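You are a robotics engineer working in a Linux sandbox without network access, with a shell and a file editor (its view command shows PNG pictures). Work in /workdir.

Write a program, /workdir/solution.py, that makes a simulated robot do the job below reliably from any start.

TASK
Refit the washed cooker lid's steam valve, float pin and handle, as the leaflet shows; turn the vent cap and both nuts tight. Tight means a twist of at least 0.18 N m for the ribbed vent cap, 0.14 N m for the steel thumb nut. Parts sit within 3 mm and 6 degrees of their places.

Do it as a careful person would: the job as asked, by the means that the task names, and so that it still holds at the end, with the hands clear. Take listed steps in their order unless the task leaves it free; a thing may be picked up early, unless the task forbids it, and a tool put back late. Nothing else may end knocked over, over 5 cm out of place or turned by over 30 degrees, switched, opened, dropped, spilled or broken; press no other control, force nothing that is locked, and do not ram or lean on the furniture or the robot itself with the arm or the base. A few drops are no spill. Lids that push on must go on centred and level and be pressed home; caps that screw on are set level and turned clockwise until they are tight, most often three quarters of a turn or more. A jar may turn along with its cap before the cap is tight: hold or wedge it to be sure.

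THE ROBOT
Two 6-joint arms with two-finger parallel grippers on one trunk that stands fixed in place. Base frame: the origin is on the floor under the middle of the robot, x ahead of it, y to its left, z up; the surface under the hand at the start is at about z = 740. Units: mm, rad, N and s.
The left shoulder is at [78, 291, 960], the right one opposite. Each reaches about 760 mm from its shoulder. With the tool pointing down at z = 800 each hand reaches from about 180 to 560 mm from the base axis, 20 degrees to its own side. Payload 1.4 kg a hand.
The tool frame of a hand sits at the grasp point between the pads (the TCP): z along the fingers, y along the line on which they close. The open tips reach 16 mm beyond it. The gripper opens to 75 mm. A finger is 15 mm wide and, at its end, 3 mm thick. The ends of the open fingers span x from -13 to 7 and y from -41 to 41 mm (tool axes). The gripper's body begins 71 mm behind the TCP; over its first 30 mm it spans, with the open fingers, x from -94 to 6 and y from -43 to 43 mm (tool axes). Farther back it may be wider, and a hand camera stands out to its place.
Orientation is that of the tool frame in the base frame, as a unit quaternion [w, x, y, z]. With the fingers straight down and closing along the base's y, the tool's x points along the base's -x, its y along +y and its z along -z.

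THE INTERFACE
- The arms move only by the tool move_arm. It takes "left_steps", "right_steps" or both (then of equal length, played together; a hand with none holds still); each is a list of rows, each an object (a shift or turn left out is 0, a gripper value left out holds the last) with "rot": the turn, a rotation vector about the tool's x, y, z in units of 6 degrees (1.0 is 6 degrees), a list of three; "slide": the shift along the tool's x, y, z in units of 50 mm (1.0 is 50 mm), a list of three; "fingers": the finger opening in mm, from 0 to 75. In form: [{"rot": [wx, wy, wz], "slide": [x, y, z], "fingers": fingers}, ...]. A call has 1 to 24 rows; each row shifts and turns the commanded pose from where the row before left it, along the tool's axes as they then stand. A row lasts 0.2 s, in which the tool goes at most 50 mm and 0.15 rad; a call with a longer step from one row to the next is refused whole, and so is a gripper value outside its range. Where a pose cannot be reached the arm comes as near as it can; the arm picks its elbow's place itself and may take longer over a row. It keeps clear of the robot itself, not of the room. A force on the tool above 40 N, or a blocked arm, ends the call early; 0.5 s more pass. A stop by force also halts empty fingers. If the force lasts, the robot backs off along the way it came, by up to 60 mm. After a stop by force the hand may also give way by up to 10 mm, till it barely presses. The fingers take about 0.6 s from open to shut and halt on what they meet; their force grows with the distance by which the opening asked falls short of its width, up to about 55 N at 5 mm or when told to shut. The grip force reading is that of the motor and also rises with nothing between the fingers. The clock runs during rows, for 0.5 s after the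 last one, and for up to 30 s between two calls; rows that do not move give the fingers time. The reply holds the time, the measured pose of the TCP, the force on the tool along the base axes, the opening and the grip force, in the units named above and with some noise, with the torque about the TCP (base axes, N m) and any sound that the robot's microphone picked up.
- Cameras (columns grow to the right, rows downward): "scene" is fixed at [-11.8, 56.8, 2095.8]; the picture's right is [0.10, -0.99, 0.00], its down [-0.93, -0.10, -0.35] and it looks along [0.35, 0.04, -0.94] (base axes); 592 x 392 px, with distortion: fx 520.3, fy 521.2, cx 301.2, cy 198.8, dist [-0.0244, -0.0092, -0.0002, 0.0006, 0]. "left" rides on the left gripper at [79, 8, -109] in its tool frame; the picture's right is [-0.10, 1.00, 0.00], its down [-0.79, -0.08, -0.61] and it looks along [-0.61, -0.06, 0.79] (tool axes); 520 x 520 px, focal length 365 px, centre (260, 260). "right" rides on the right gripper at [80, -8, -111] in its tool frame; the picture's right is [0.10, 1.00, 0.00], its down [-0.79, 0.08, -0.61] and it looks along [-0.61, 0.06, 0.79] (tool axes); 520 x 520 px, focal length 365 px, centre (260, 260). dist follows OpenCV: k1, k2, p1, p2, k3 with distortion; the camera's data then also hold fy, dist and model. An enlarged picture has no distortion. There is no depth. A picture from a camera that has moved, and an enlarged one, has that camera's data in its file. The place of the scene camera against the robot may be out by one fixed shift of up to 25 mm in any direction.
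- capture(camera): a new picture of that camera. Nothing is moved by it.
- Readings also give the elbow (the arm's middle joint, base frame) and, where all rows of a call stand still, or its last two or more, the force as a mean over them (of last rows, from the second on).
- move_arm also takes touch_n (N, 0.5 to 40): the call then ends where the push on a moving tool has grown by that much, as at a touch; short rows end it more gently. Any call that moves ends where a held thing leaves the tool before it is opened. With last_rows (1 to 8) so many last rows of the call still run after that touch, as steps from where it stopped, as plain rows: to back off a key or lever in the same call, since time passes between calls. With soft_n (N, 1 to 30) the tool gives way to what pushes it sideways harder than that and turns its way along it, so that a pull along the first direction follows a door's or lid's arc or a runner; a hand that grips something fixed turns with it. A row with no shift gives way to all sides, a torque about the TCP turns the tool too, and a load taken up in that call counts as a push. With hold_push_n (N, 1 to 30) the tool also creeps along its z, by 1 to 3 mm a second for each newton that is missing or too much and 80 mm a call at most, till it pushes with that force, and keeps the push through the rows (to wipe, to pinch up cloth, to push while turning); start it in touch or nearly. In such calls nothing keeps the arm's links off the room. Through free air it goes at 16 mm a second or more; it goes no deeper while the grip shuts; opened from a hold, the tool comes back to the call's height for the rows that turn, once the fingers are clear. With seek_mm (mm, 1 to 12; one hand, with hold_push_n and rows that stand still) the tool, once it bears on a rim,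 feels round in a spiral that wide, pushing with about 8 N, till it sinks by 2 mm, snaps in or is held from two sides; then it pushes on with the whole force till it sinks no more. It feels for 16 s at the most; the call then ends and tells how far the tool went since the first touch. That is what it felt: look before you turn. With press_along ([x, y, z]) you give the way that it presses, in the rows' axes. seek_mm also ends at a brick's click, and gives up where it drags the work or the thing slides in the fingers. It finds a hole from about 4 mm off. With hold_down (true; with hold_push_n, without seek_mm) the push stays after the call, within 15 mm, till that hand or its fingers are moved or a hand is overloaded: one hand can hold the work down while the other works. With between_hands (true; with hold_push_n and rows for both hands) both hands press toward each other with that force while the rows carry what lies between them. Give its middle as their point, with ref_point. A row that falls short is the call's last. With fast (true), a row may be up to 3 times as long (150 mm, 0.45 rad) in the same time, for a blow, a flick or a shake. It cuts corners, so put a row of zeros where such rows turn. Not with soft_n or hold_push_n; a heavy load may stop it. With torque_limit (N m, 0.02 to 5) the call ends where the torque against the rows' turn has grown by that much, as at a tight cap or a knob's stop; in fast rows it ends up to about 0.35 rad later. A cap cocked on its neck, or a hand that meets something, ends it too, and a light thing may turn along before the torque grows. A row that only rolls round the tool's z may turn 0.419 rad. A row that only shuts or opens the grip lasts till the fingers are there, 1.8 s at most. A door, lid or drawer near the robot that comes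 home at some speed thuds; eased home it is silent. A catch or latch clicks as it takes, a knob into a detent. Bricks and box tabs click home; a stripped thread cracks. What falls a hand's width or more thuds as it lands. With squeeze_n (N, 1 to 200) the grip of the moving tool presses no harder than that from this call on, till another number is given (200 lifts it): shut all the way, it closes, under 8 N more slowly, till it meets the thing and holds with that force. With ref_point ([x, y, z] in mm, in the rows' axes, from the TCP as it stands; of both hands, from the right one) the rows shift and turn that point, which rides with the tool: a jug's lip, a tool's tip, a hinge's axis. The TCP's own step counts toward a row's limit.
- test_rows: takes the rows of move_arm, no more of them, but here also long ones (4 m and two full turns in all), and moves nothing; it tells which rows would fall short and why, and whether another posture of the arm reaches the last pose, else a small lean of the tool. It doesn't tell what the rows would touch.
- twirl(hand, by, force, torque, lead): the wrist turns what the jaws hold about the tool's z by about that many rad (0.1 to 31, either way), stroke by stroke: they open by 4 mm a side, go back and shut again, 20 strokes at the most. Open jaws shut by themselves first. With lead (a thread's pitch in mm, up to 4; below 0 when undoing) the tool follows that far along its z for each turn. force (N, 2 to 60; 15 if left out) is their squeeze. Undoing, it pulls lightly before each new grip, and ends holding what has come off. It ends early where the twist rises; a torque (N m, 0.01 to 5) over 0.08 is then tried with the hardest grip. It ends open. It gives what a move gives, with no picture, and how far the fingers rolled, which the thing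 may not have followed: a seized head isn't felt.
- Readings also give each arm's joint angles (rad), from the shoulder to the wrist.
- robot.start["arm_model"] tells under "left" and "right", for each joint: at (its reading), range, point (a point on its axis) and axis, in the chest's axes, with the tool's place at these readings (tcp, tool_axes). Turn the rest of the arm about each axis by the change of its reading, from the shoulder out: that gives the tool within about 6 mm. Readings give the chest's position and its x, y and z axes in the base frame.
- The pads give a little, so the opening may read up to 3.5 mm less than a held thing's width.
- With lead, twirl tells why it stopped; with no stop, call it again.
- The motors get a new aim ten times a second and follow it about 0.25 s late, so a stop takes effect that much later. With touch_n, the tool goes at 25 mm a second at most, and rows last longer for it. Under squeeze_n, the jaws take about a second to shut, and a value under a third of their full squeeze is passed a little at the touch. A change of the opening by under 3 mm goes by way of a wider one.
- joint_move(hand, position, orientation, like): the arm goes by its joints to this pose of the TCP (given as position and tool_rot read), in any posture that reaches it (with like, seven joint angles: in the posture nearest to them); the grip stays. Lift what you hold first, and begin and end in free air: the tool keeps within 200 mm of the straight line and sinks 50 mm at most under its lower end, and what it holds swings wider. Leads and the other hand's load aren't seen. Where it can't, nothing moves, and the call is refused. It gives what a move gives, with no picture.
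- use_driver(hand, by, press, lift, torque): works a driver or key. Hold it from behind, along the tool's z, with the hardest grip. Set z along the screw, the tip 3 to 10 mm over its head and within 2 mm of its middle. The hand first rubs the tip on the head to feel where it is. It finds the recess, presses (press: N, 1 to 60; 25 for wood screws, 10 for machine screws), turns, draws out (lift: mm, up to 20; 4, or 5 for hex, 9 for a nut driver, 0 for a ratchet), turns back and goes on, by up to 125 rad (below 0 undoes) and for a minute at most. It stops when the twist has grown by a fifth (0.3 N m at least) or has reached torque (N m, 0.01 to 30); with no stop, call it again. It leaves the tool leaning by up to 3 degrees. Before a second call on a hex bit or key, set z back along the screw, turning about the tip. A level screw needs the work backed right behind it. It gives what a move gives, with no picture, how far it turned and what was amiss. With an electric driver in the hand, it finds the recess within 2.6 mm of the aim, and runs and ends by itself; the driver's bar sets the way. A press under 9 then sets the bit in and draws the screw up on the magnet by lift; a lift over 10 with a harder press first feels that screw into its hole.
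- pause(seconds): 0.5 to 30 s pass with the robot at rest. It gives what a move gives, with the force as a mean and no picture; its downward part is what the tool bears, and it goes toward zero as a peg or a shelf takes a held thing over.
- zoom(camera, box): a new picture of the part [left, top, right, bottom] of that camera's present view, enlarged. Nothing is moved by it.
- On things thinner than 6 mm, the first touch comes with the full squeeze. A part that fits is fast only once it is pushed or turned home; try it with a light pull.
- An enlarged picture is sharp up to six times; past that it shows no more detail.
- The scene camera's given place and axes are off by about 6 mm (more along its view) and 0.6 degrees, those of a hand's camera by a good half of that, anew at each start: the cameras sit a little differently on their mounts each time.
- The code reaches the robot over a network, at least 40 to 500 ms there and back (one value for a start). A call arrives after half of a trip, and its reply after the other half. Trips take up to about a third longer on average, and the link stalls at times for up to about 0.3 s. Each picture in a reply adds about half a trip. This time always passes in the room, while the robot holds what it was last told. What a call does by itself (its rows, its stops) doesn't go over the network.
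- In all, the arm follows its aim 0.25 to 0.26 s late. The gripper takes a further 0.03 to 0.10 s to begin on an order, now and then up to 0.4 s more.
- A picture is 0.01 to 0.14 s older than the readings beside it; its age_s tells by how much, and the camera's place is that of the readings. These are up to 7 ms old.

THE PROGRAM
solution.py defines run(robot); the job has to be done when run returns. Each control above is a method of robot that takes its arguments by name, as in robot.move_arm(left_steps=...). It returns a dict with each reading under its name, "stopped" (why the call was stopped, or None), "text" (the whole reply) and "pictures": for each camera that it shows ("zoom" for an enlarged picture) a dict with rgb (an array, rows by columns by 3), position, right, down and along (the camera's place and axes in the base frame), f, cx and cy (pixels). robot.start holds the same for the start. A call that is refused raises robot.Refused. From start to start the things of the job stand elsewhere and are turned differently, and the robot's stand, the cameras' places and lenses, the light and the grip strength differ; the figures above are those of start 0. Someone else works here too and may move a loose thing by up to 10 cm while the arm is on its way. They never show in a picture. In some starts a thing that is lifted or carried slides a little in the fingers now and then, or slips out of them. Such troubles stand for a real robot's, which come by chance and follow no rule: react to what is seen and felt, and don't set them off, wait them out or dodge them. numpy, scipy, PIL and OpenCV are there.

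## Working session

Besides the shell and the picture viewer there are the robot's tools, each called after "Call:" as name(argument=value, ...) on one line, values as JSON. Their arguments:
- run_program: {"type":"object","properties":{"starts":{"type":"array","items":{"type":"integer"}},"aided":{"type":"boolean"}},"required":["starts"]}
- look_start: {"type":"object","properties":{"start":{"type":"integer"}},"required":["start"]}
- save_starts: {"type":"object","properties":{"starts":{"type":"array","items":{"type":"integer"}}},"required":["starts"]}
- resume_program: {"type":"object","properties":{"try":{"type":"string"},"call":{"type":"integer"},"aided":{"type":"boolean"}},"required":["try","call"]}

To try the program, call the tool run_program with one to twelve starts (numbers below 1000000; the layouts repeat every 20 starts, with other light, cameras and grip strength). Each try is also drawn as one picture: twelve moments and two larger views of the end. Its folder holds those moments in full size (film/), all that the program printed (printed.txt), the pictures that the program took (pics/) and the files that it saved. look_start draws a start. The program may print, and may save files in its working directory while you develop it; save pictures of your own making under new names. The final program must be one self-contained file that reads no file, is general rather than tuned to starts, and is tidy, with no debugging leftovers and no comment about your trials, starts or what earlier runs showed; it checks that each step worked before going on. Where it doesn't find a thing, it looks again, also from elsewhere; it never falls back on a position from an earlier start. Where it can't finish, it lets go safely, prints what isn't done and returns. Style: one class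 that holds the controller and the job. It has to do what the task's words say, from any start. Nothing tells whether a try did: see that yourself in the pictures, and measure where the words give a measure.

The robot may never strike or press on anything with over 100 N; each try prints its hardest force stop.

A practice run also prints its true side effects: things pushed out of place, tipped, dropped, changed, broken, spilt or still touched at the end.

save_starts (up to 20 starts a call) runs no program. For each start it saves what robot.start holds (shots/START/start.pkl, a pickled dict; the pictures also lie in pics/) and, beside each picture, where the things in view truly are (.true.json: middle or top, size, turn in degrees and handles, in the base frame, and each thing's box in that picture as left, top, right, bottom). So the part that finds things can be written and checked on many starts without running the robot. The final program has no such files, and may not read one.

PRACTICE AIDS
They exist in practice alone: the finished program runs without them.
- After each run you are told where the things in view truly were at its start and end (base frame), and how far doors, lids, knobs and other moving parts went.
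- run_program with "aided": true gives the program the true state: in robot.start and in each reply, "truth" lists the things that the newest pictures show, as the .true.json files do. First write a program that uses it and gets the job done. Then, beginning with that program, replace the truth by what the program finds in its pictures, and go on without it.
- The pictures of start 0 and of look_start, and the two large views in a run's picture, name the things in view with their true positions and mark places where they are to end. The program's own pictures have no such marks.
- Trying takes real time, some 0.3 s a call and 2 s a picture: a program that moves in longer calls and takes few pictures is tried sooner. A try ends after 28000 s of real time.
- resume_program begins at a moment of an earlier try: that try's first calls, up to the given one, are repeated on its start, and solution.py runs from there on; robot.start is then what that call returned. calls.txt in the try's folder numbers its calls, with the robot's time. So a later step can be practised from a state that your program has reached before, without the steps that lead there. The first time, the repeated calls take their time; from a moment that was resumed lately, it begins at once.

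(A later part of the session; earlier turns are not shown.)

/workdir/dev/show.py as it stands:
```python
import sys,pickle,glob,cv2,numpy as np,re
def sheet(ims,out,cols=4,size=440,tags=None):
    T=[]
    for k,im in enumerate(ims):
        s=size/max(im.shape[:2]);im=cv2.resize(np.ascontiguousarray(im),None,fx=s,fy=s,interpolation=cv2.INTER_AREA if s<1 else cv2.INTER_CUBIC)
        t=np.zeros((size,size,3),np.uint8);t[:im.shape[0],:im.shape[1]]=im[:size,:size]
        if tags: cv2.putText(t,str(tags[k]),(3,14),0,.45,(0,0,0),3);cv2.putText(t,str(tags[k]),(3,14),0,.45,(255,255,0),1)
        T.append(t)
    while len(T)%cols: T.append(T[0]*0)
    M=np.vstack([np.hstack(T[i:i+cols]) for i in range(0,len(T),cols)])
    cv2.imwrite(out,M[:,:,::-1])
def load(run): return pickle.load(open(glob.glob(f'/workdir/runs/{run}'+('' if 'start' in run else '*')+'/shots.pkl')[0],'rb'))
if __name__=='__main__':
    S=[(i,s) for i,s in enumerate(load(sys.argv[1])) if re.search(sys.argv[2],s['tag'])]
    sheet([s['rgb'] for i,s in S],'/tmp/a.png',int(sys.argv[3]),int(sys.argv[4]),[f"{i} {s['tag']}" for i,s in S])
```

```bash
cd /workdir; grep -v 'steer\|  kind' runs/032_start26/log.txt | cut -c1-190 | head -230
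```

```text
[81 194s] FOUND right nut [ 425.16 -109.74  759.5 ] 0.0
[87 229s] FOUND valve body [509.99 512.28 766.  ] 0.0
[88 246s] FOUND float pin [583.1  526.01 763.5 ] 0.0
[90 264s] FOUND valve ball [493.83 327.19 760.  ] 0.0
[99 318s] FOUND vent cap [370.94 350.47 759.5 ] 0.0
[120 381s] FOUND left nut [388.28 -38.29 747.5 ] 0.0
[139 464s] FOUND handle [ 617.19 -141.89  771.9 ] 0.0
[152 514s] FOUND sealing ring [268.8  396.51 744.  ] 0.0
[152 514s] searched
[153 517s] STATE 153 sealing ring
[153 517s] cpu 107
[153 518s] PLAN sealing ring left -1.43 final 55.0 7
[157 525s]   sight sealing ring 0.91 [ 0.44  0.17 -0.   -1.46 -0.46  0.84]
[160 531s]   sight sealing ring 0.9 [ 0.48  0.24  0.   -0.15 -0.3  -0.2 ]
[166 540s]   clamp 53.8 58.0
[168 546s]   hold sealing ring 0.87 [-0.11  0.52  0.04 -0.16 -0.27 -0.63] [ 5.59 -0.27 17.82]
[173 559s]   hold sealing ring 0.83 [ 0.02  0.04 -0.01  0.   -0.02  0.05] [ 5.59 -0.29 17.87]
[173 560s]   lid 0.82 0.84 [ 0.11 -0.2   0.03  1.36 -0.   -0.59]
[181 574s]   hold sealing ring 0.87 [ 0.02 -0.01 -0.01  0.03  0.01 -0.06] [ 5.62 -0.28 17.81]
[181 574s]   lid 0.83 0.82 [ 0.14 -0.38  0.09  1.46 -0.32  0.39]
[181 574s]   miss [-0.07 -0.23 -0.    0.39 -0.08 19.73]
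[184 581s]   hold sealing ring 0.82 [ 0.01 -0.06 -0.   -0.06 -0.01  0.07] [ 5.56 -0.28 17.88]
[184 582s]   lid 0.83 0.83 [ 0.12 -0.21  0.04  0.6  -0.19 -0.88]
[184 582s] PECK sealing ring 0 -7.7 [-0.03 -0.11 -0.    0.3   0.07  8.28] [-1.2, 0.7, 0.2]
[193 597s]   lid 0.86 0.85 [ 0.03 -0.07 -0.15  0.83 -1.03 -0.17]
[193 598s] INSPECT sealing ring 0.88 251 [-0.14 -0.16 -0.   -0.4   0.38 -0.57]
[194 600s] STATE 194 valve body
[194 600s] cpu 115
[194 601s] PLAN valve body left -0.92 final 33.8 7
[198 608s]   sight valve body 0.73 [ 1.07  0.05 -0.    0.45 -0.35  1.22]
[201 612s]   sight valve body 0.74 [ 0.86  0.01 -0.   -0.29  0.37  0.25]
[208 620s]   clamp 31.3 57.7
[210 626s]   hold valve body 0.66 [-0.82 -0.14  0.39  0.39  0.06 -0.52] [13.08  0.06 33.01]
[215 639s]   hold valve body 0.67 [ 0.03  0.38 -0.02  0.28  0.01 -0.17] [13.35  0.07 32.84]
[215 640s]   lid 0.81 0.8 [-0.01 -0.19  0.1   0.86 -0.2  -0.51]
[224 655s]   hold valve body 0.7 [ 0.01 -0.25  0.   -0.07 -0.02 -0.11] [13.28  0.06 32.73]
[224 656s]   lid 0.81 0.81 [ 0.   -0.21  0.11  0.94  0.12  0.04]
[224 656s]   miss [ 0.09  0.08  0.   -1.26  0.91 18.85]
[228 663s]   hold valve body 0.69 [ 0.03 -0.04 -0.01 -0.03 -0.02  0.03] [13.25  0.04 32.75]
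[228 664s]   lid 0.82 0.82 [-0.03 -0.13  0.02  0.56  0.02 -0.63]
[228 664s]   miss [ 0.18  0.05  0.   -0.14  0.73 21.06]
[231 672s]   hold valve body 0.7 [ 0.02  0.05 -0.01  0.01 -0.01  0.03] [13.26  0.03 32.79]
[231 673s]   lid 0.82 0.83 [ 0.03 -0.15  0.16  0.67  0.37 -0.76]
[231 673s] PECK valve body 0 -1.2 [ 0.   -0.33 -0.    2.32 -0.35 14.72] [-0.5, 0.5, 1.9]
[236 683s]   hold valve body 0.7 [-0.   -0.02  0.    0.02  0.02 -0.06] [13.29  0.04 32.73]
[236 684s]   lid 0.8 0.81 [-0.02 -0.2   0.19  0.95  0.21 -0.39]
[236 684s]   miss [ 0.04 -0.17  0.    0.13  0.33 20.08]
[239 692s]   hold valve body 0.69 [ 0.01  0.01 -0.   -0.01 -0.02  0.02] [13.28  0.02 32.76]
[239 692s]   lid 0.81 0.83 [ 0.12 -0.07  0.11  0.73  0.64 -0.54]
[239 692s] PECK valve body 1 -1.5 [-0.12 -0.52 -0.    1.97 -0.49 14.36] [-0.2, 0.0, 1.4]
[244 706s]   hold valve body 0.71 [ 0.03 -0.03 -0.01 -0.03 -0.    0.01] [13.25  0.02 32.77]
[244 706s]   lid 0.81 0.81 [ 0.05 -0.08  0.17  0.84  0.38 -0.63]
[244 706s]   miss [ 0.08  0.05  0.   -0.72  0.49 22.41]
[247 717s]   hold valve body 0.69 [-0.    0.01  0.   -0.    0.    0.02] [13.25  0.02 32.78]
[247 718s]   lid 0.82 0.83 [ 0.07 -0.19  0.07  0.44 -0.35 -0.38]
[247 718s] PECK valve body 2 -2.1 [-0.09 -0.29 -0.    1.38 -0.41 13.8 ] [7.1, -1.9, 1.7]
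[252 732s]   hold valve body 0.7 [ 0.02 -0.01 -0.01 -0.01 -0.02  0.01] [13.24  0.   32.79]
[252 733s]   lid 0.81 0.82 [-0.05 -0.11 -0.05  0.15 -0.47 -0.89]
[252 733s]   miss [-0.11 -0.22 -0.    0.63 -0.25 19.72]
[255 743s]   hold valve body 0.69 [ 0.01  0.01 -0.   -0.01 -0.01  0.02] [13.23 -0.   32.81]
[255 744s]   lid 0.81 0.83 [ 0.07 -0.1   0.13  0.7   0.04 -0.62]
[255 744s] PECK valve body 3 -1.9 [-0.16 -0.36 -0.    1.55 -0.75 13.99] [-2.6, 1.1, 1.2]
[261 758s]   hold valve body 0.71 [ 0.03 -0.01 -0.01  0.04 -0.01 -0.08] [13.26 -0.01 32.73]
[261 759s]   lid 0.81 0.81 [ 0.   -0.14  0.06  0.82 -0.3  -0.52]
[261 759s]   miss [ 0.3   0.35  0.   -0.5   0.98 22.41]
[264 768s]   hold valve body 0.69 [ 0.01  0.01 -0.01 -0.03 -0.02  0.09] [13.23 -0.03 32.82]
[264 769s]   lid 0.82 0.83 [-0.03 -0.14  0.09  0.73 -0.29 -0.67]
[264 769s] PECK valve body 4 -2.2 [-0.03 -0.26  0.    1.27 -0.5  13.73] [0.0, 0.1, -0.4]
[269 785s]   hold valve body 0.69 [ 0.02 -0.   -0.01  0.02  0.   -0.04] [13.25 -0.03 32.77]
[269 786s]   lid 0.81 0.82 [-0.03 -0.19  0.07  0.88 -0.32 -0.5 ]
[269 786s]   miss [ 0.13 -0.02  0.   -0.13  0.16 21.28]
[272 798s]   hold valve body 0.69 [ 0.01  0.01 -0.01  0.01 -0.01  0.01] [13.25 -0.04 32.78]
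[272 798s]   lid 0.81 0.82 [ 0.01 -0.17  0.04  0.49  0.05 -0.66]
[272 798s] PECK valve body 5 -1.5 [-0.08 -0.36 -0.    1.83 -0.83 14.35] [-1.4, 0.3, 2.1]
[277 814s]   hold valve body 0.7 [ 0.02 -0.04 -0.01  0.02  0.01 -0.06] [13.27 -0.03 32.72]
[277 814s]   lid 0.81 0.81 [ 0.01 -0.18  0.05  0.64  0.01 -0.6 ]
[277 814s]   miss [ 0.06 -0.17  0.    0.35 -0.12 21.15]
[280 823s]   hold valve body 0.62 [ 0.01  0.03 -0.   -0.06 -0.03  0.15] [13.21 -0.06 32.86]
[280 824s]   lid 0.83 0.83 [ 0.08 -0.1   0.04  0.33 -0.27 -0.75]
[280 824s] PECK valve body 6 -4.4 [-0.24 -0.17 -0.   -0.29 -0.36 11.52] [-0.4, -0.6, 1.0]
[290 847s]   lid 0.84 0.83 [ 0.07 -0.04 -0.02  0.66 -0.08 -0.53]
[290 848s] INSPECT valve body 0.76 288 [-0.06  0.04  0.    0.39 -0.62 -0.65]
[291 849s] STATE 291 valve ball
[291 849s] cpu 137
[291 850s] PLAN valve ball left -1.14 final 16 7
[295 859s]   sight valve ball 0.6 [ 0.    0.    0.    2.38 -2.32 -1.18]
[299 866s]   sight valve ball 0.74 [ 0.    0.    0.    0.48 -0.3  -1.2 ]
[307 882s]   clamp 14.1 57.5
[309 888s]   hold valve ball 0.51 [ 0.    0.    0.   -1.65 -0.46 -0.2 ] [ 1.83 -0.46 13.56]
[314 904s]   hold valve ball 0.56 [ 0.    0.    0.    0.36  0.06 -0.28] [ 2.2  -0.4  13.28]
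[314 905s]   lid 0.82 0.81 [ 0.1  -0.12 -0.06  0.75 -0.17 -0.31]
[322 921s]   hold valve ball 0.67 [ 0.    0.    0.    0.74  0.08 -1.  ] [ 2.94 -0.32 12.28]
[322 922s]   lid 0.81 0.81 [ 0.11 -0.17  0.07  0.78 -0.08 -0.35]
[322 922s]   miss [ 0.    0.    0.   -0.35  0.09 16.35]
[325 931s]   hold valve ball 0.72 [ 0.    0.    0.    0.16  0.01 -0.22] [ 3.1  -0.32 12.06]
[325 931s]   lid 0.82 0.8 [ 0.03 -0.09  0.03  0.49 -0.84 -0.37]
[325 931s] PECK valve ball 0 -5.2 [ 0.    0.    0.   -0.1  -0.06  4.82] [-0.8, 0.0, 0.7]
[334 946s]   lid 0.83 0.77 [-0.01 -0.07 -0.04  0.72 -1.04  0.06]
[334 947s] INSPECT valve ball 0.86 68 [ 0.    0.    0.    0.74 -0.52  0.31]
[335 950s] STATE 335 vent cap
[335 950s] cpu 147
[335 951s] PLAN vent cap left -0.13 final 51.6 7
[339 957s]   sight vent cap 0.79 [ 0.68  0.22  0.    0.62 -2.12  0.49]
[342 962s]   sight vent cap 0.78 [ 0.56  0.29  0.   -0.36  0.7  -0.49]
[347 970s]   clamp 49.6 57.8
[349 975s]   hold vent cap 0.75 [-0.64  0.56  0.3   1.13 -0.02 -0.02] [10.39 -0.03 24.06]
[354 988s]   hold vent cap 0.76 [-0.04  0.08  0.02 -0.01  0.06  0.02] [10.38  0.03 24.08]
[354 988s]   lid 0.79 0.82 [ 0.04 -0.12  0.    1.06 -0.16 -0.57]
[361 1000s]   hold vent cap 0.77 [-0.07 -0.05  0.04  0.04  0.01 -0.02] [10.42  0.04 24.07]
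[361 1000s]   lid 0.79 0.82 [-0.06 -0.29 -0.08  1.22 -0.58  0.26]
[361 1000s]   miss [ 0.11 -0.16  0.    0.13  0.27 34.18]
[367 1012s]   hold vent cap 0.75 [ 0.12  0.24 -0.06  0.22 -0.01 -0.19] [10.64  0.03 23.88]
[367 1013s]   lid 0.86 0.86 [ 0.06 -0.18  0.03  0.3   0.45 -1.  ]
[367 1013s] PECK vent cap 0 -4.0 [0.02 0.13 0.   0.01 0.08 3.94] [-0.6, -0.1, 1.1]
[377 1030s]   lid 0.87 0.89 [ 0.07 -0.03  0.    2.57  0.08 -0.19]
[377 1030s] INSPECT vent cap 0.75 253 [-0.06  0.11  0.   -0.5   0.05  4.52]
[378 1033s] STATE 378 vent cap
[378 1033s] cpu 153
[378 1033s] STROKE left 135.0 tilt 35 [12.91  0.   21.3 ]
[385 1044s]   sight vent cap 0.81 [ 0.03 -0.08  0.    0.96  0.58 -1.15]
[393 1056s]   clamp 50.5 58.2
[394 1065s] TURN vent cap 67.5 firm 0 False twist 0.1 -0.01 [0.47 0.63 3.36] [-8.7, 0.9, -1.8]
[397 1073s]   sight vent cap 0.78 [ 0.03  0.13  0.    0.7   0.9  -0.26]
[402 1081s]   clamp 50.5 57.8
[403 1097s] TURN vent cap 202.5 firm 0 False twist 0.01 -0.01 [1.17 1.53 3.11] [9.7, -1.9, 3.3]
[406 1110s]   sight vent cap 0.77 [ 0.06  0.02  0.   -0.42 -0.44 -0.41]
[409 1118s]   clamp 50.1 57.7
[410 1140s] TURN vent cap 337.5 firm 0 False twist 0.03 -0.01 [0.74 1.09 2.7 ] [5.5, -1.6, 0.4]
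[413 1153s]   sight vent cap 0.77 [ 0.04  0.15  0.    0.11 -0.29 -0.62]
[416 1161s]   clamp 50.6 58.1
[417 1181s] TURN vent cap 472.5 firm 0 False twist 0.06 -0.01 [0.86 0.81 2.07] [-0.1, -0.7, 0.0]
[420 1195s]   sight vent cap 0.77 [ 0.07  0.13  0.    0.02 -0.37 -0.68]
[425 1208s]   clamp 50.4 58.2
[426 1228s] TURN vent cap 607.5 firm 0 False twist 0.09 -0.01 [0.88 0.44 1.39] [-7.7, 1.2, -0.4]
[429 1243s]   sight vent cap 0.75 [ 0.11  0.16  0.   -0.55  0.46 -0.94]
[434 1254s]   clamp 50.6 58.2
[435 1273s]   CALL move_arm stopped: stopped in row 20 (left hand): the torque grew by the amount asked; the commanded pose is now the measured one | ["left joints allow a turn about the too
[435 1273s] TURN vent cap 727.5 firm 1 True twist 0.03 -0.01 [0.32 0.9  0.45] [1.2, -1.2, 0.9]
[438 1282s]   sight vent cap 0.79 [ 0.07 -0.12  0.    0.77 -1.11 -0.73]
[443 1293s]   clamp 51.1 57.9
[444 1302s] TURN vent cap 757.5 firm 2 False twist 0.47 -0.01 [ 1.1  -0.22 -0.28] [-3.5, -0.4, 1.1]
[447 1310s]   sight vent cap 0.78 [-0.   -0.2   0.   -0.19 -0.29  0.07]
[451 1321s]   clamp 50.6 57.9
[452 1329s] TURN vent cap 787.5 firm 3 False twist 0.81 -0.01 [ 0.91 -0.5  -0.21] [-4.2, -1.4, 0.9]
[460 1347s]   lid 0.84 0.89 [ 0.37 -0.2  -0.7   2.31 -0.69  0.43]
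[460 1348s] INSPECT vent cap 0.77 248 [-0.34 -0.09 -0.    0.43  0.18 -0.38]
[461 1351s] STATE 461 float pin
[461 1351s] cpu 158
[461 1351s] PLAN float pin left -0.51 final 15.8 7
[465 1361s]   sight float pin 0.72 [ 1.03  0.11 -0.    1.37  0.19  1.2 ]
[468 1368s]   sight float pin 0.72 [ 0.78  0.75  0.   -0.48 -0.51 -0.14]
[475 1381s]   clamp 14.6 57.6
[477 1388s]   hold float pin 0.59 [-0.85 -0.11  0.49  0.26  0.02 -2.26] [ 7.67  0.02 17.04]
[484 1413s]   hold float pin 0.63 [ 0.06 -0.15 -0.03 -0.47 -0.08  0.46] [ 7.2  -0.06 17.49]
[484 1413s]   lid 0.85 0.88 [-0.01 -0.29 -0.63  0.26 -1.25 -0.17]
[493 1436s]   hold float pin 0.68 [ 0.17  0.03 -0.1  -0.25 -0.08  0.34] [ 6.95 -0.14 17.83]
[493 1436s]   lid 0.84 0.85 [-0.12 -0.32 -0.56 -0.18 -1.38 -0.49]
[493 1436s]   miss [-0.12  0.4  -0.    0.35  0.4  15.53]
[496 1448s]   hold float pin 0.66 [-0.44  0.42  0.25 -0.06  0.03  0.19] [ 6.89 -0.11 18.02]
[496 1449s]   lid 0.83 0.85 [-0.08 -0.21 -0.53 -0.71 -1.05 -0.76]
[496 1449s] PECK float pin 0 -1.3 [ 0.41 -0.06  0.    2.67 -0.29 10.81] [-0.5, -0.5, 3.0]
[502 1467s]   hold float pin 0.7 [ 0.31 -0.4  -0.17  0.06 -0.03 -0.17] [ 6.96 -0.14 17.85]
[502 1468s]   lid 0.82 0.85 [-0.21 -0.28 -0.61 -0.32 -1.77 -0.42]
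[502 1468s]   miss [-0.19  0.01 -0.   -0.36  0.79 15.53]
[505 1481s]   hold float pin 0.66 [-0.07  0.12  0.04  0.12  0.02 -0.15] [ 7.08 -0.13 17.7 ]
[505 1481s]   lid 0.83 0.85 [-0.08 -0.25 -0.59 -0.51 -1.29 -0.4 ]
[505 1481s] PECK float pin 1 -1.1 [-0.29 -0.66 -0.    2.77 -0.9  11.  ] [-1.6, 1.5, 2.0]
[513 1504s]   hold float pin 0.65 [ 0.14 -0.28 -0.07 -0.4  -0.07  0.4 ] [ 6.68 -0.19 18.1 ]
[513 1504s]   lid 0.82 0.8 [-0.11 -0.17 -0.51 -0.53 -1.56 -0.92]
[513 1504s]   miss [-0.2  -0.21 -0.    0.69 -1.27 19.44]
[519 1519s]   hold float pin 0.69 [ 0.07 -0.04 -0.04  0.07  0.   -0.07] [ 6.75 -0.19 18.03]
[519 1520s]   lid 0.84 0.85 [-0.15 -0.25 -0.59 -0.66 -1.72 -0.66]
[519 1520s]   miss [-0.14 -0.16 -0.    0.53  0.5  16.32]
[522 1529s]   hold float pin 0.66 [-0.13  0.37  0.07  0.22  0.02 -0.14] [ 6.97 -0.17 17.9 ]
[522 1530s]   lid 0.82 0.85 [-0.06 -0.33 -0.6  -0.53 -1.19 -0.42]
[522 1530s] PECK float pin 2 -1.1 [-0.02 -0.43  0.    2.51 -1.37 11.06] [-1.5, 1.8, 0.5]
[529 1547s]   hold float pin 0.68 [ 0.04 -0.37 -0.02 -0.31 -0.03  0.23] [ 6.66 -0.2  18.12]
[529 1547s]   lid 0.81 0.84 [-0.18 -0.31 -0.67 -0.42 -2.01 -0.42]
[529 1547s]   miss [-0.08 -0.39  0.    0.2  -0.01 18.64]
[532 1558s]   hold float pin 0.66 [-0.11  0.56  0.05  0.27  0.03 -0.18] [ 6.93 -0.17 17.95]
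[532 1559s]   lid 0.82 0.84 [-0.1  -0.2  -0.63 -0.74 -1.76 -0.58]
[532 1559s] PECK float pin 3 -1.3 [ 0.05 -0.42  0.    2.16 -1.07 10.87] [-2.3, 1.8, 0.5]
[540 1581s]   hold float pin 0.67 [ 0.11 -0.49 -0.06 -0.23 -0.05  0.13] [ 6.71 -0.22 18.08]
[540 1581s]   lid 0.82 0.85 [-0.16 -0.29 -0.63 -0.59 -2.07 -0.51]
[540 1581s]   miss [-0.42 -0.49 -0.    0.8  -0.61 17.37]
[543 1593s]   hold float pin 0.67 [-0.14  0.6   0.07  0.19  0.02 -0.06] [ 6.89 -0.19 18.02]
[543 1594s]   lid 0.82 0.84 [-0.16 -0.19 -0.59 -0.84 -2.13 -0.67]
[543 1594s] PECK float pin 4 -1.3 [-0.08 -0.25  0.    0.85 -0.57 10.9 ] [-2.5, 1.9, 2.4]
[551 1616s]   hold float pin 0.68 [ 0.2  -0.56 -0.1  -0.14 -0.04  0.03] [ 6.75 -0.24 18.04]
[551 1616s]   lid 0.84 0.85 [-0.1  -0.21 -0.58 -0.34 -1.42 -0.29]
[551 1616s]   miss [-0.57 -0.51 -0.    0.51 -0.38 16.41]
[554 1628s]   hold float pin 0.66 [-0.02  0.43  0.01  0.13  0.   -0.02] [ 6.88 -0.24 18.03]
[554 1629s]   lid 0.83 0.85 [-0.11 -0.22 -0.6  -0.15 -1.06 -0.56]
[554 1629s] PECK float pin 5 -1.4 [-0.1  -0.08 -0.    2.45 -1.2  10.83] [-3.1, 1.7, 1.8]
[559 1644s]   hold float pin 0.7 [ 0.28 -0.46 -0.15 -0.05 -0.02 -0.05] [ 6.83 -0.25 17.97]
[559 1644s]   lid 0.84 0.85 [-0.09 -0.28 -0.6  -0.42 -1.22 -0.3 ]
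[559 1644s]   miss [-0.45 -0.08 -0.    0.13  0.45 15.76]
[562 1656s]   hold float pin 0.65 [-0.34  0.53  0.19  0.06  0.04  0.05] [ 6.89 -0.21 18.03]
[562 1656s]   lid 0.82 0.83 [-0.12 -0.25 -0.58 -0.41 -1.33 -0.75]
[562 1656s] PECK float pin 6 -1.4 [ 0.21 -0.18  0.    1.24  0.83 10.79] [-1.1, 1.4, 0.4]
[567 1672s]   hold float pin 0.68 [ 0.05 -0.35 -0.02 -0.09 -0.02 -0.02] [ 6.8  -0.23 18.01]
[567 1672s]   lid 0.83 0.84 [-0.2  -0.29 -0.6  -0.56 -1.75 -0.43]
[567 1672s]   miss [-0.31 -0.36 -0.    0.06  0.37 17.11]
[570 1680s]   hold float pin 0.66 [ 0.1   0.09 -0.06  0.2   0.01 -0.21] [ 7.   -0.22 17.8 ]
[570 1681s]   lid 0.83 0.84 [-0.05 -0.29 -0.56 -0.57 -0.98 -0.5 ]
[570 1681s] PECK float pin 7 -1.0 [-0.59 -0.58 -0.    2.69 -1.32 11.09] [-0.8, 1.6, 0.7]
[571 1685s] SETBACK the float pin will not go in
[576 1703s]   hold float pin 0.63 [ 0.19 -0.21 -0.11  0.64  0.06 -0.78] [ 7.64 -0.16 17.02]
[587 1732s] FOUND float pin [ 364.44 -121.12  751.5 ] 0.0
[587 1732s] searched
[588 1736s] STATE 588 float pin
[588 1736s] cpu 177
[588 1737s] PLAN float pin right -0.51 final 15.8 7
[596 1758s]   sight float pin 0.74 [ 0.06 -0.45 -0.    0.79  1.66 -1.06]
[599 1764s]   sight float pin 0.74 [-0.14 -0.44 -0.    0.29 -0.73 -0.23]
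[604 1773s]   clamp 14.5 58.0
[606 1778s]   hold float pin 0.57 [-0.15 -0.99  0.09  0.22  0.32 -0.25] [ 7.15  0.33 19.5 ]
[611 1793s]   hold float pin 0.57 [ 0.12  0.93 -0.07  0.17 -0.04  0.19] [ 7.32  0.29 19.69]
[611 1794s]   lid 0.8 0.86 [ 0.16 -0.28 -0.75  0.52 -0.62 -0.41]
[622 1820s]   hold float pin 0.67 [ 0.33  0.88 -0.19  0.29 -0.01 -0.13] [ 7.61  0.27 19.56]
[622 1821s]   lid 0.69 0.78 [ 0.19 -0.26 -0.62  0.41 -0.66  0.39]
[622 1821s]   miss [-0.99  0.66 -0.   -0.78 -0.68 15.69]
[625 1829s]   hold float pin 0.66 [ 0.04  0.17 -0.02  0.08 -0.03 -0.08] [ 7.69  0.24 19.47]
[625 1830s]   lid 0.76 0.8 [ 0.02 -0.14 -0.87 -0.07 -0.31 -0.12]
[625 1830s] PECK float pin 0 -2.6 [ 0.26 -0.38  0.    1.29  1.9   9.54] [1.3, 1.3, 1.9]
[634 1854s]   lid 0.76 0.84 [ 0.13 -0.05 -0.81  0.31  0.58 -0.02]
[634 1855s] INSPECT float pin 0.68 80 [-0.46  0.1  -0.    0.08 -0.18 -0.45]
[635 1857s] STATE 635 handle
[635 1857s] cpu 182
[635 1857s] PLAN handle right -0.44 final 18 7
```

View /workdir/runs/032_start26/film.png

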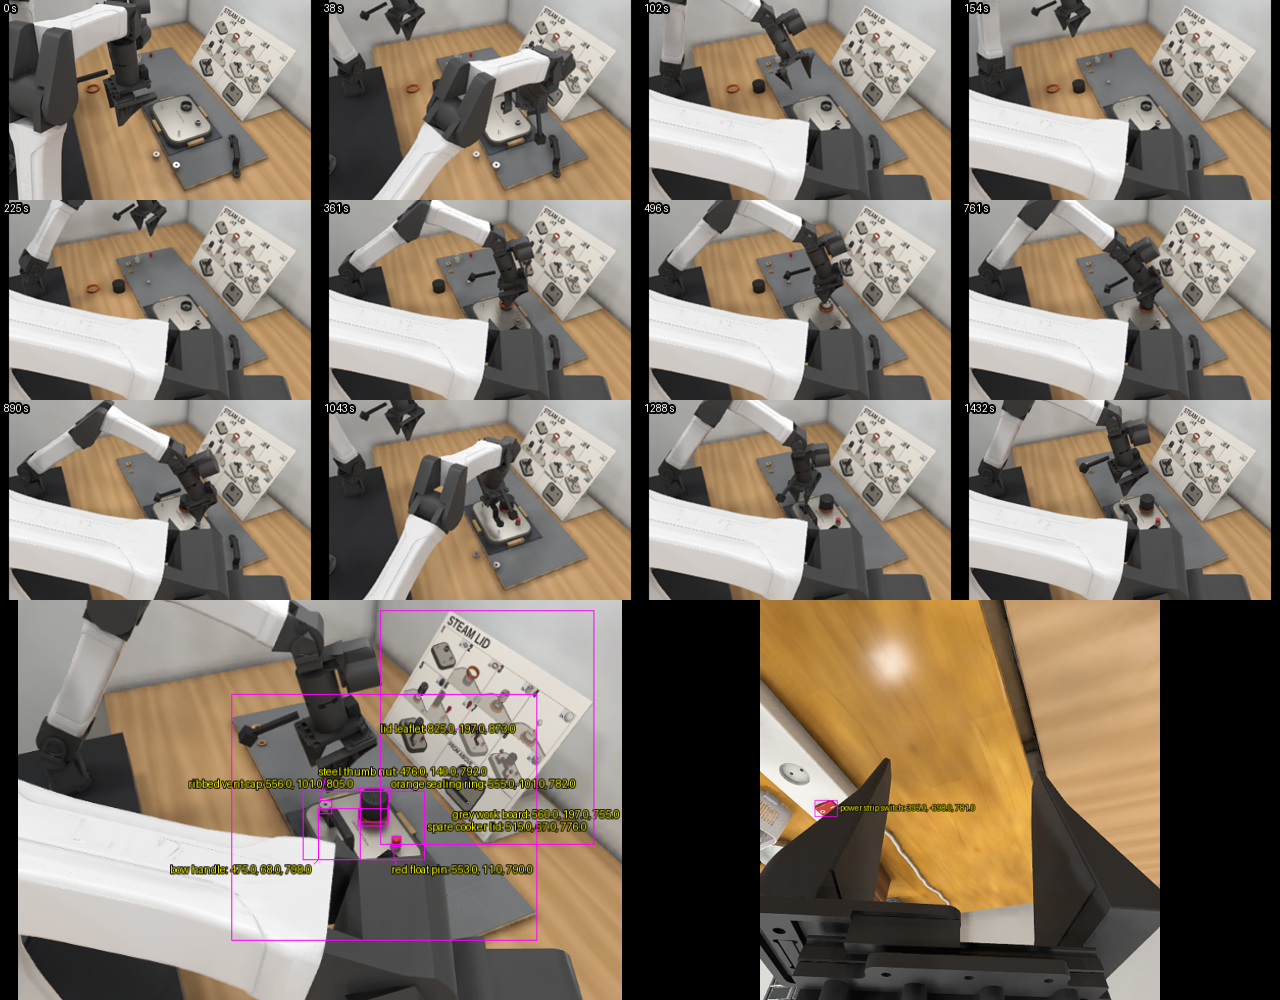

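```bash
cd /workdir && grep -v 'steer\|  kind\|  hold\|  lid\|  sight\|clamp' runs/032_start26/log.txt | cut -c1-170 | sed -n '/STATE 635/,$p'; tail -8 runs/032_start26/calls.txt | cut -c1-200
```

```text
[635 1857s] STATE 635 handle
[635 1857s] cpu 182
[635 1857s] PLAN handle right -0.44 final 18 7
[669 1938s]   miss [-0.35  0.24 -0.17 -0.87 -1.15 21.93]
[673 1949s]   miss [ 0.14 -0.06  0.03  0.25  0.32 22.3 ]
[676 1959s] PECK handle 0 -3.2 [ 0.12 -0.1   0.01  0.71  0.89 14.62] [1.4, 0.3, 0.2]
[685 1978s] INSPECT handle 0.8 110 [-0.03  0.11 -0.24  0.65  0.79 -0.27]
[686 1980s] STATE 686 left nut
[686 1980s] cpu 188
[686 1982s] PLAN left nut left -0.67 final 21.56 7
[717 2058s]   miss [-0.05 -0.05 -0.    0.91  0.47 15.36]
[720 2070s] PECK left nut 0 -5.5 [-0.19 -0.19 -0.    0.71  0.29  6.14] [-2.6, 0.9, 1.5]
[729 2093s] INSPECT left nut 0.6 188 [-0.09 -0.18 -0.   -1.39  1.07  8.18]
[730 2095s] STATE 730 left nut
[730 2095s] cpu 195
[730 2096s] STROKE left 217.5 tilt 15 [ 3.72  0.   21.14]
[743 2132s] TURN left nut 105.0 firm 0 False twist 0.06 0.01 [-1.29  2.8   7.5 ] [2.0, -0.9, 0.9]
[754 2175s] TURN left nut 322.5 firm 0 False twist 0.04 0.01 [-0.79  1.02  6.3 ] [-0.9, 1.9, 0.2]
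[763 2209s] TURN left nut 540.0 firm 0 False twist -0.01 0.01 [-0.86  1.47  6.08] [-8.4, 3.7, -0.6]
[772 2250s] TURN left nut 757.5 firm 0 False twist 0.0 0.01 [-1.16  1.69  5.24] [-2.0, 0.8, -0.1]
[781 2295s] TURN left nut 975.0 firm 0 False twist 0.02 0.01 [-2.14  0.92  4.78] [0.2, 1.0, -0.9]
[790 2348s] TURN left nut 1192.5 firm 0 False twist 0.05 0.01 [-2.66  0.13  4.07] [-1.9, -0.2, 0.2]
[800 2406s] TURN left nut 1410.0 firm 0 False twist 0.09 0.01 [-2.22  0.45  3.37] [0.2, 0.4, -0.1]
[809 2466s] TURN left nut 1627.5 firm 0 False twist 0.08 0.01 [-2.5   0.31  2.88] [2.1, -0.5, 0.3]
[819 2526s] TURN left nut 1845.0 firm 0 False twist 0.02 0.01 [-2.76  0.62  2.32] [-1.0, 0.5, 0.5]
[828 2592s] TURN left nut 2062.5 firm 0 False twist 0.06 0.01 [-2.74 -0.07  1.93] [0.7, -0.3, -0.2]
[837 2646s]   CALL move_arm stopped: stopped in row 18 (left hand): the torque grew by the amount asked; the commanded pose is now the measured one | ["left joints allow 
[837 2646s] TURN left nut 2182.5 firm 1 True twist -0.08 0.01 [-2.7   0.08  1.07] [1.2, -0.9, 1.2]
[844 2664s] TURN left nut 2212.5 firm 2 False twist 0.26 0.01 [-2.71  1.02  0.66] [-2.2, 0.3, 0.9]
[851 2678s] TURN left nut 2242.5 firm 3 False twist 0.25 0.01 [-1.85  1.26  1.17] [1.5, -0.1, 0.1]
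[859 2693s] INSPECT left nut 0.58 184 [-0.41 -0.33 -0.   -1.13  1.15  2.28]
[864 2705s] INSPECT left nut 0.58 182 [-0.03 -0.89 -0.   -0.43  0.35  1.29]
[865 2707s] STATE 865 right nut
[865 2707s] cpu 204
[865 2707s] Traceback (most recent call last):
  File "solution.py", line 1459, in run
    try: s.run();s.log('END',[p.name for p in s.unfinished()],'cpu',round(time.process_time()))
         ~~~~~^^
  File "solution.py", line 1417, in run
    self.advance(self.unfinished()[0])
    ~~~~~~~~~~~~^^^^^^^^^^^^^^^^^^^^^^
  File "solution.py", line 1446, in advance
    s.step=part.name;s.save_state(part.name);s.log('cpu',round(time.process_time()));super().advance(part)
                                             ~~~~~^^^^^^^^^^^^^^^^^^^^^^^^^^^^^^^^^^
  File "solution.py", line 1450, in log
    if a[0]=='SETBACK' and s.nset>MAXSET or a[0]=='cpu' and time.time()-s.t0>MAXT: raise TimeoutError('dev limit')
                                                                                   ^^^^^^^^^^^^^^^^^^^^^^^^^^^^^^^
TimeoutError: dev limit

858 1422.4 s capture
859 1422.9 s zoom
860 1427.1 s move_arm
861 1428.2 s joint_move
862 1429.4 s pause
863 1429.7 s capture
864 1430.2 s zoom
865 1432.2 s pause
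```

```bash
cd /workdir && for n in 21 22 10; do echo == $n; grep 'PECK\|SETBACK\|INSPECT\|STROKE\|END\|PLAN\|firm [123]\|searched' runs/032_start$n/log.txt | cut -c1-140 | sed 's/\[\([0-9]*\) [0-9]*s\]/\1/'; done
```

```text
== 21
136 searched
137 PLAN sealing ring left -1.54 final 55.0 7
170 PECK sealing ring 0 -9.0 [ 0.    0.01  0.   -0.24 -0.18  6.98] [2.5, -1.6, 0.5]
179 INSPECT sealing ring 0.86 233 [-0.12 -0.26 -0.    0.49 -0.52 -0.87]
180 PLAN valve body left -1.23 final 33.8 7
222 PECK valve body 0 -1.6 [-0.35 -0.62 -0.    0.94 -1.4  14.18] [-1.6, 1.7, 0.6]
231 PECK valve body 1 -2.9 [-0.28 -0.45 -0.    1.14 -1.04 12.94] [-2.2, 1.1, 0.9]
240 INSPECT valve body 0.78 280 [ 0.08  0.13  0.    0.67 -0.52 -0.52]
241 PLAN valve ball left -1.24 final 16 7
271 PECK valve ball 0 -4.5 [ 0.    0.    0.    0.85 -0.54  5.52] [0.1, 0.1, 0.2]
280 INSPECT valve ball 0.73 68 [ 0.    0.    0.   -0.06  0.02  0.98]
281 PLAN vent cap left -0.3 final 51.6 7
285 SETBACK the vent cap is not where it was
294 searched
295 PLAN vent cap left -0.31 final 51.6 7
331 PECK vent cap 0 -4.2 [ 0.04  0.    0.   -0.03  0.01  3.82] [-4.1, 1.6, 0.7]
341 INSPECT vent cap 0.76 245 [ 0.23 -0.07  0.    0.01  0.02  3.95]
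342 STROKE right 120.0 tilt 40 [14.71  0.   19.92]
406 TURN vent cap 735.0 firm 1 True twist -0.35 0.05 [-0.49  0.41 -0.16] [2.7, 3.5, -0.1]
415 TURN vent cap 765.0 firm 2 False twist 0.65 0.05 [-0.46  2.24 -0.05] [-0.6, -3.1, -0.5]
424 TURN vent cap 795.0 firm 3 False twist 0.92 0.05 [ 1.3   0.65 -0.35] [1.8, -2.3, 0.4]
433 INSPECT vent cap 0.73 249 [-0.13 -0.25 -0.    0.26  0.3  -0.29]
434 PLAN float pin left -1.01 final 15.8 7
474 PECK float pin 0 -2.3 [-0.57 -0.42 -0.    1.66 -0.18  9.77] [-4.5, 3.9, 0.1]
483 INSPECT float pin 0.68 75 [ 0.34 -0.36  0.    0.68 -0.09 -0.33]
484 PLAN handle right -0.22 final 18 7
523 PECK handle 0 -5.5 [ 0.18 -0.01  0.02  0.59  0.74 12.19] [0.5, 0.0, 0.0]
532 INSPECT handle 0.81 109 [-0.08  0.39  0.01  0.33  1.16 -1.48]
533 PLAN left nut right -0.66 final 21.56 7
566 PECK left nut 0 -5.8 [-0.08  0.08  0.    0.5   0.49  5.85] [-1.3, -0.9, 1.1]
575 INSPECT left nut 0.59 186 [-0.57 -0.31  0.   -0.19  0.01  6.36]
576 STROKE left 172.5 tilt 15 [ 3.72  0.   21.14]
713 TURN left nut 2182.5 firm 1 True twist -0.05 0.02 [-1.03 -2.03  0.93] [-0.7, 0.1, 0.5]
722 TURN left nut 2212.5 firm 2 False twist 0.25 0.02 [-1.48 -1.24 -0.88] [1.1, -0.6, 1.8]
729 TURN left nut 2242.5 firm 3 False twist 0.3 0.02 [-0.15  0.37 -0.94] [-2.1, 1.7, -0.2]
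737 INSPECT left nut 0.58 183 [-0.44 -0.31 -0.   -0.63  0.74  1.35]
738 PLAN right nut right -0.67 final 21.56 7
771 PECK right nut 0 -4.9 [-0.41  0.18 -0.   -0.66  0.03  6.67] [1.8, 0.9, 2.2]
780 INSPECT right nut 0.55 187 [-0.05  1.49 -0.   -0.92 -0.16  7.04]
781 STROKE right 217.5 tilt 15 [ 2.72  0.   18.14]
890 TURN right nut 2197.5 firm 1 True twist -0.1 0.04 [-0.08 -2.85  1.78] [1.2, 0.1, -0.6]
898 TURN right nut 2227.5 firm 2 False twist 0.23 0.04 [-1.77 -1.29  1.39] [0.8, -1.2, 0.2]
907 TURN right nut 2257.5 firm 3 False twist 0.34 0.04 [-2.54 -1.47  1.26] [-0.4, -1.5, -0.3]
915 INSPECT right nut 0.59 186 [-0.18  0.32 -0.   -1.9  -0.74  2.44]
920 INSPECT right nut 0.56 184 [-0.67  0.3  -0.   -1.11  0.05  1.65]
923 END [] cpu 182
== 22
139 searched
140 PLAN sealing ring right -1.2 final 55.0 7
171 PECK sealing ring 0 -7.9 [0.04 0.04 0.   0.65 0.68 8.02] [7.0, 3.6, 0.5]
181 INSPECT sealing ring 0.92 275 [-0.01 -0.12 -0.    0.97  0.78 -0.36]
182 PLAN valve body left -1.24 final 33.8 7
230 PECK valve body 0 -4.5 [ 0.45  0.63 -0.    2.16 -2.25 11.27] [0.7, 0.4, -0.2]
240 INSPECT valve body 0.77 276 [ 0.08 -0.05  0.    0.91 -0.8  -0.41]
241 PLAN valve ball left -1.33 final 16 7
283 PECK valve ball 0 -3.3 [ 0.    0.    0.   -0.45  0.72  6.66] [0.0, 0.4, 1.2]
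292 INSPECT valve ball 0.72 68 [ 0.    0.    0.    0.78 -0.59  0.75]
293 PLAN vent cap right -0.33 final 51.6 7
336 PECK vent cap 0 -4.1 [ 0.03  0.01  0.    0.09 -0.1   3.88] [4.7, 2.0, 2.9]
345 INSPECT vent cap 0.75 253 [ 0.18 -0.2   0.   -0.17 -0.04  4.4 ]
346 STROKE right 135.0 tilt 30 [11.    0.   22.52]
397 TURN vent cap 735.0 firm 1 True twist -0.18 0.03 [ 0.5  -0.58  0.81] [1.7, 0.6, 0.8]
406 TURN vent cap 765.0 firm 2 False twist 0.56 0.03 [-0.27  0.26  0.21] [-1.5, -2.9, -0.1]
413 TURN vent cap 795.0 firm 3 False twist 0.66 0.03 [ 0.29 -0.23  0.19] [0.5, -2.2, 0.0]
421 INSPECT vent cap 0.72 253 [ 0.32 -0.07 -0.   -0.41  0.03  0.7 ]
422 PLAN float pin left -2.08 final 15.8 7
474 PECK float pin 0 -4.1 [ 0.   -0.17  0.    0.97 -0.44  8.05] [1.4, -1.4, -0.1]
483 INSPECT float pin 0.75 85 [ 0.81  0.01  0.    0.06 -0.53 -0.25]
484 PLAN handle right -0.45 final 18 7
525 PECK handle 0 -5.8 [ 0.28  0.27  0.14 -0.04  0.6  11.79] [-0.2, -0.3, 0.6]
534 INSPECT handle 0.82 113 [ 0.2   0.12  0.01  0.37 -0.03 -0.39]
535 PLAN left nut right -0.66 final 21.56 7
568 PECK left nut 0 -6.0 [ 0.27 -0.18 -0.    0.73  0.57  5.62] [-0.9, 0.2, 1.4]
577 INSPECT left nut 0.61 189 [ 0.27  0.1  -0.   -1.03 -0.32  7.34]
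578 STROKE right 217.5 tilt 15 [ 3.72  0.   21.14]
687 TURN left nut 2182.5 firm 1 True twist -0.09 0.04 [ 1.63 -0.3   2.5 ] [2.4, 1.3, -0.1]
696 TURN left nut 2212.5 firm 2 False twist 0.27 0.04 [-0.98  0.02  2.17] [-1.2, -1.0, -0.1]
703 TURN left nut 2242.5 firm 3 False twist 0.33 0.04 [-0.63  0.36  2.19] [-3.0, -1.0, 1.1]
711 INSPECT left nut 0.59 184 [ 0.24 -0.5  -0.   -0.98  0.16  1.55]
712 PLAN right nut right -0.67 final 21.56 7
740 PECK right nut 0 -4.7 [ 0.18  0.15  0.   -0.99  0.2   6.98] [-1.1, -0.4, 1.0]
749 INSPECT right nut 0.57 187 [-1.18 -0.98 -0.   -0.07 -0.31  6.81]
750 STROKE right 217.5 tilt 15 [ 3.72  0.   21.14]
860 TURN right nut 2197.5 firm 1 True twist -0.05 0.01 [ 0.48 -2.73  2.15] [-0.7, -0.5, 0.6]
875 TURN right nut 2257.5 firm 1 True twist -0.16 0.01 [-0.12 -1.82  1.31] [-2.6, -0.1, -1.1]
883 TURN right nut 2287.5 firm 2 False twist 0.33 0.01 [-0.68 -1.86  1.59] [-0.1, -0.4, 1.9]
890 TURN right nut 2317.5 firm 3 False twist 0.45 0.01 [-2.92 -1.6   1.23] [0.7, 0.6, 0.5]
898 INSPECT right nut 0.56 184 [-0.81 -1.17 -0.   -0.68 -0.39  1.5 ]
901 END [] cpu 169
== 10
134 searched
135 PLAN sealing ring left -1.19 final 55.0 7
163 PECK sealing ring 0 -2.3 [-0.17 -0.38 -0.    1.02 -0.42 13.54] [1.3, -1.8, 0.4]
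173 PECK sealing ring 1 -6.5 [-0.06 -0.21 -0.   -0.43  0.28  9.42] [-0.7, 1.2, -0.6]
182 INSPECT sealing ring 0.88 275 [-0.09 -0.12 -0.    0.85 -0.26 -0.61]
183 PLAN valve body left -0.93 final 33.8 7
213 PECK valve body 0 -5.3 [-0.05 -0.21 -0.    1.27 -0.43 10.61] [-0.5, 0.5, 0.9]
222 INSPECT valve body 0.76 294 [ 0.17  0.    0.    0.59 -0.12 -0.5 ]
223 PLAN valve ball left -1.21 final 16 7
255 PECK valve ball 0 -6.9 [ 0.    0.    0.    0.63 -0.01  3.11] [0.6, 0.1, -0.3]
264 INSPECT valve ball 0.88 69 [ 0.    0.    0.   -0.12  0.13  0.51]
265 PLAN vent cap left -0.15 final 51.6 7
299 PECK vent cap 0 -3.9 [ 0.08  0.12  0.   -0.26  0.12  4.01] [-0.8, 1.3, 1.1]
308 INSPECT vent cap 0.73 254 [ 0.19 -0.11  0.   -0.39  0.28  4.44]
309 STROKE left 135.0 tilt 35 [12.91  0.   21.3 ]
360 TURN vent cap 735.0 firm 1 True twist -0.28 0.02 [ 0.94 -0.39  0.61] [3.7, -0.5, 0.6]
368 TURN vent cap 765.0 firm 2 False twist 0.52 0.02 [-0.12  0.74 -0.33] [-0.1, -1.3, 0.2]
376 TURN vent cap 795.0 firm 3 False twist 0.61 0.02 [ 1.23 -1.03 -0.39] [-1.2, -2.1, 0.2]
385 INSPECT vent cap 0.75 250 [-0.21 -0.1  -0.    0.23  0.33 -0.21]
386 PLAN float pin left -0.49 final 15.8 7
421 PECK float pin 0 -2.8 [ 0.44 -0.13  0.    1.09 -1.19  9.29] [-1.3, 0.5, 0.3]
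430 INSPECT float pin 0.66 77 [ 0.66 -0.16  0.    0.44  0.11 -0.47]
431 PLAN handle right -0.33 final 18 7
471 PECK handle 0 -6.5 [ 0.19 -0.28  0.09  0.2   0.56 11.22] [0.5, 0.4, 0.4]
480 INSPECT handle 0.84 102 [ 0.12 -0.13  0.03  0.41  0.68 -0.44]
481 PLAN left nut left -0.68 final 21.56 7
517 PECK left nut 0 -5.5 [-0.5  -0.05 -0.    0.46  0.07  6.13] [-1.9, 0.4, 2.1]
526 INSPECT left nut 0.62 188 [-0.31  0.31  0.   -1.44  0.6   7.96]
527 STROKE left 217.5 tilt 15 [ 3.72  0.   21.14]
635 TURN left nut 2197.5 firm 1 True twist -0.1 0.0 [-2.17 -1.05  2.  ] [-4.9, 1.3, -0.7]
643 TURN left nut 2227.5 firm 2 False twist 0.25 0.0 [-1.94  1.45  1.43] [1.3, -0.8, 0.1]
651 TURN left nut 2257.5 firm 3 False twist 0.35 0.0 [-0.86  1.23  1.31] [-1.1, 0.5, -0.4]
659 INSPECT left nut 0.55 181 [-1.67 -0.08  0.   -0.23 -0.07  0.5 ]
660 PLAN right nut right -0.69 final 21.56 7
696 PECK right nut 0 -5.0 [ 0.39 -0.14 -0.   -0.6   0.1   6.58] [-0.1, 0.0, 1.2]
705 INSPECT right nut 0.62 189 [-0.71  1.   -0.   -1.51 -1.24  8.1 ]
706 STROKE right 225.0 tilt 10 [ 2.82  0.   21.34]
825 TURN right nut 2182.5 firm 1 True twist -0.06 0.02 [ 3.68 -3.61  2.6 ] [-0.3, -0.4, 0.2]
833 TURN right nut 2212.5 firm 2 False twist 0.22 0.02 [-1.2  -0.97  2.23] [0.0, -0.7, -1.2]
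841 TURN right nut 2242.5 firm 3 False twist 0.26 0.02 [-3.22 -0.78  2.48] [0.6, -0.3, 0.3]
849 INSPECT right nut 0.53 184 [ 0.24 -1.28 -0.   -0.25 -0.22  0.96]
852 END [] cpu 147
```

```bash
cd /workdir && python3 dev/vv.py '032_start21:737,915,920,575+032_start26:859,864,496,543' 4 400; grep -n 'FOUND vent\|sight vent' runs/032_start21/log.txt | head -5
```

```text
7:[84 247s] FOUND vent cap [624.14 321.01 771.5 ] 0.0
117:[285 817s]   sight vent cap 0.1 [  5.17   4.55   0.     7.43 -10.    15.42]
120:[294 839s] FOUND vent cap [573.04 344.44 771.5 ] 0.0
125:[299 852s]   sight vent cap 0.72 [ 0.53 -0.01  0.    1.56 -0.76 -0.98]
127:[302 859s]   sight vent cap 0.76 [ 0.56  0.04  0.    0.04 -0.28 -0.47]
```

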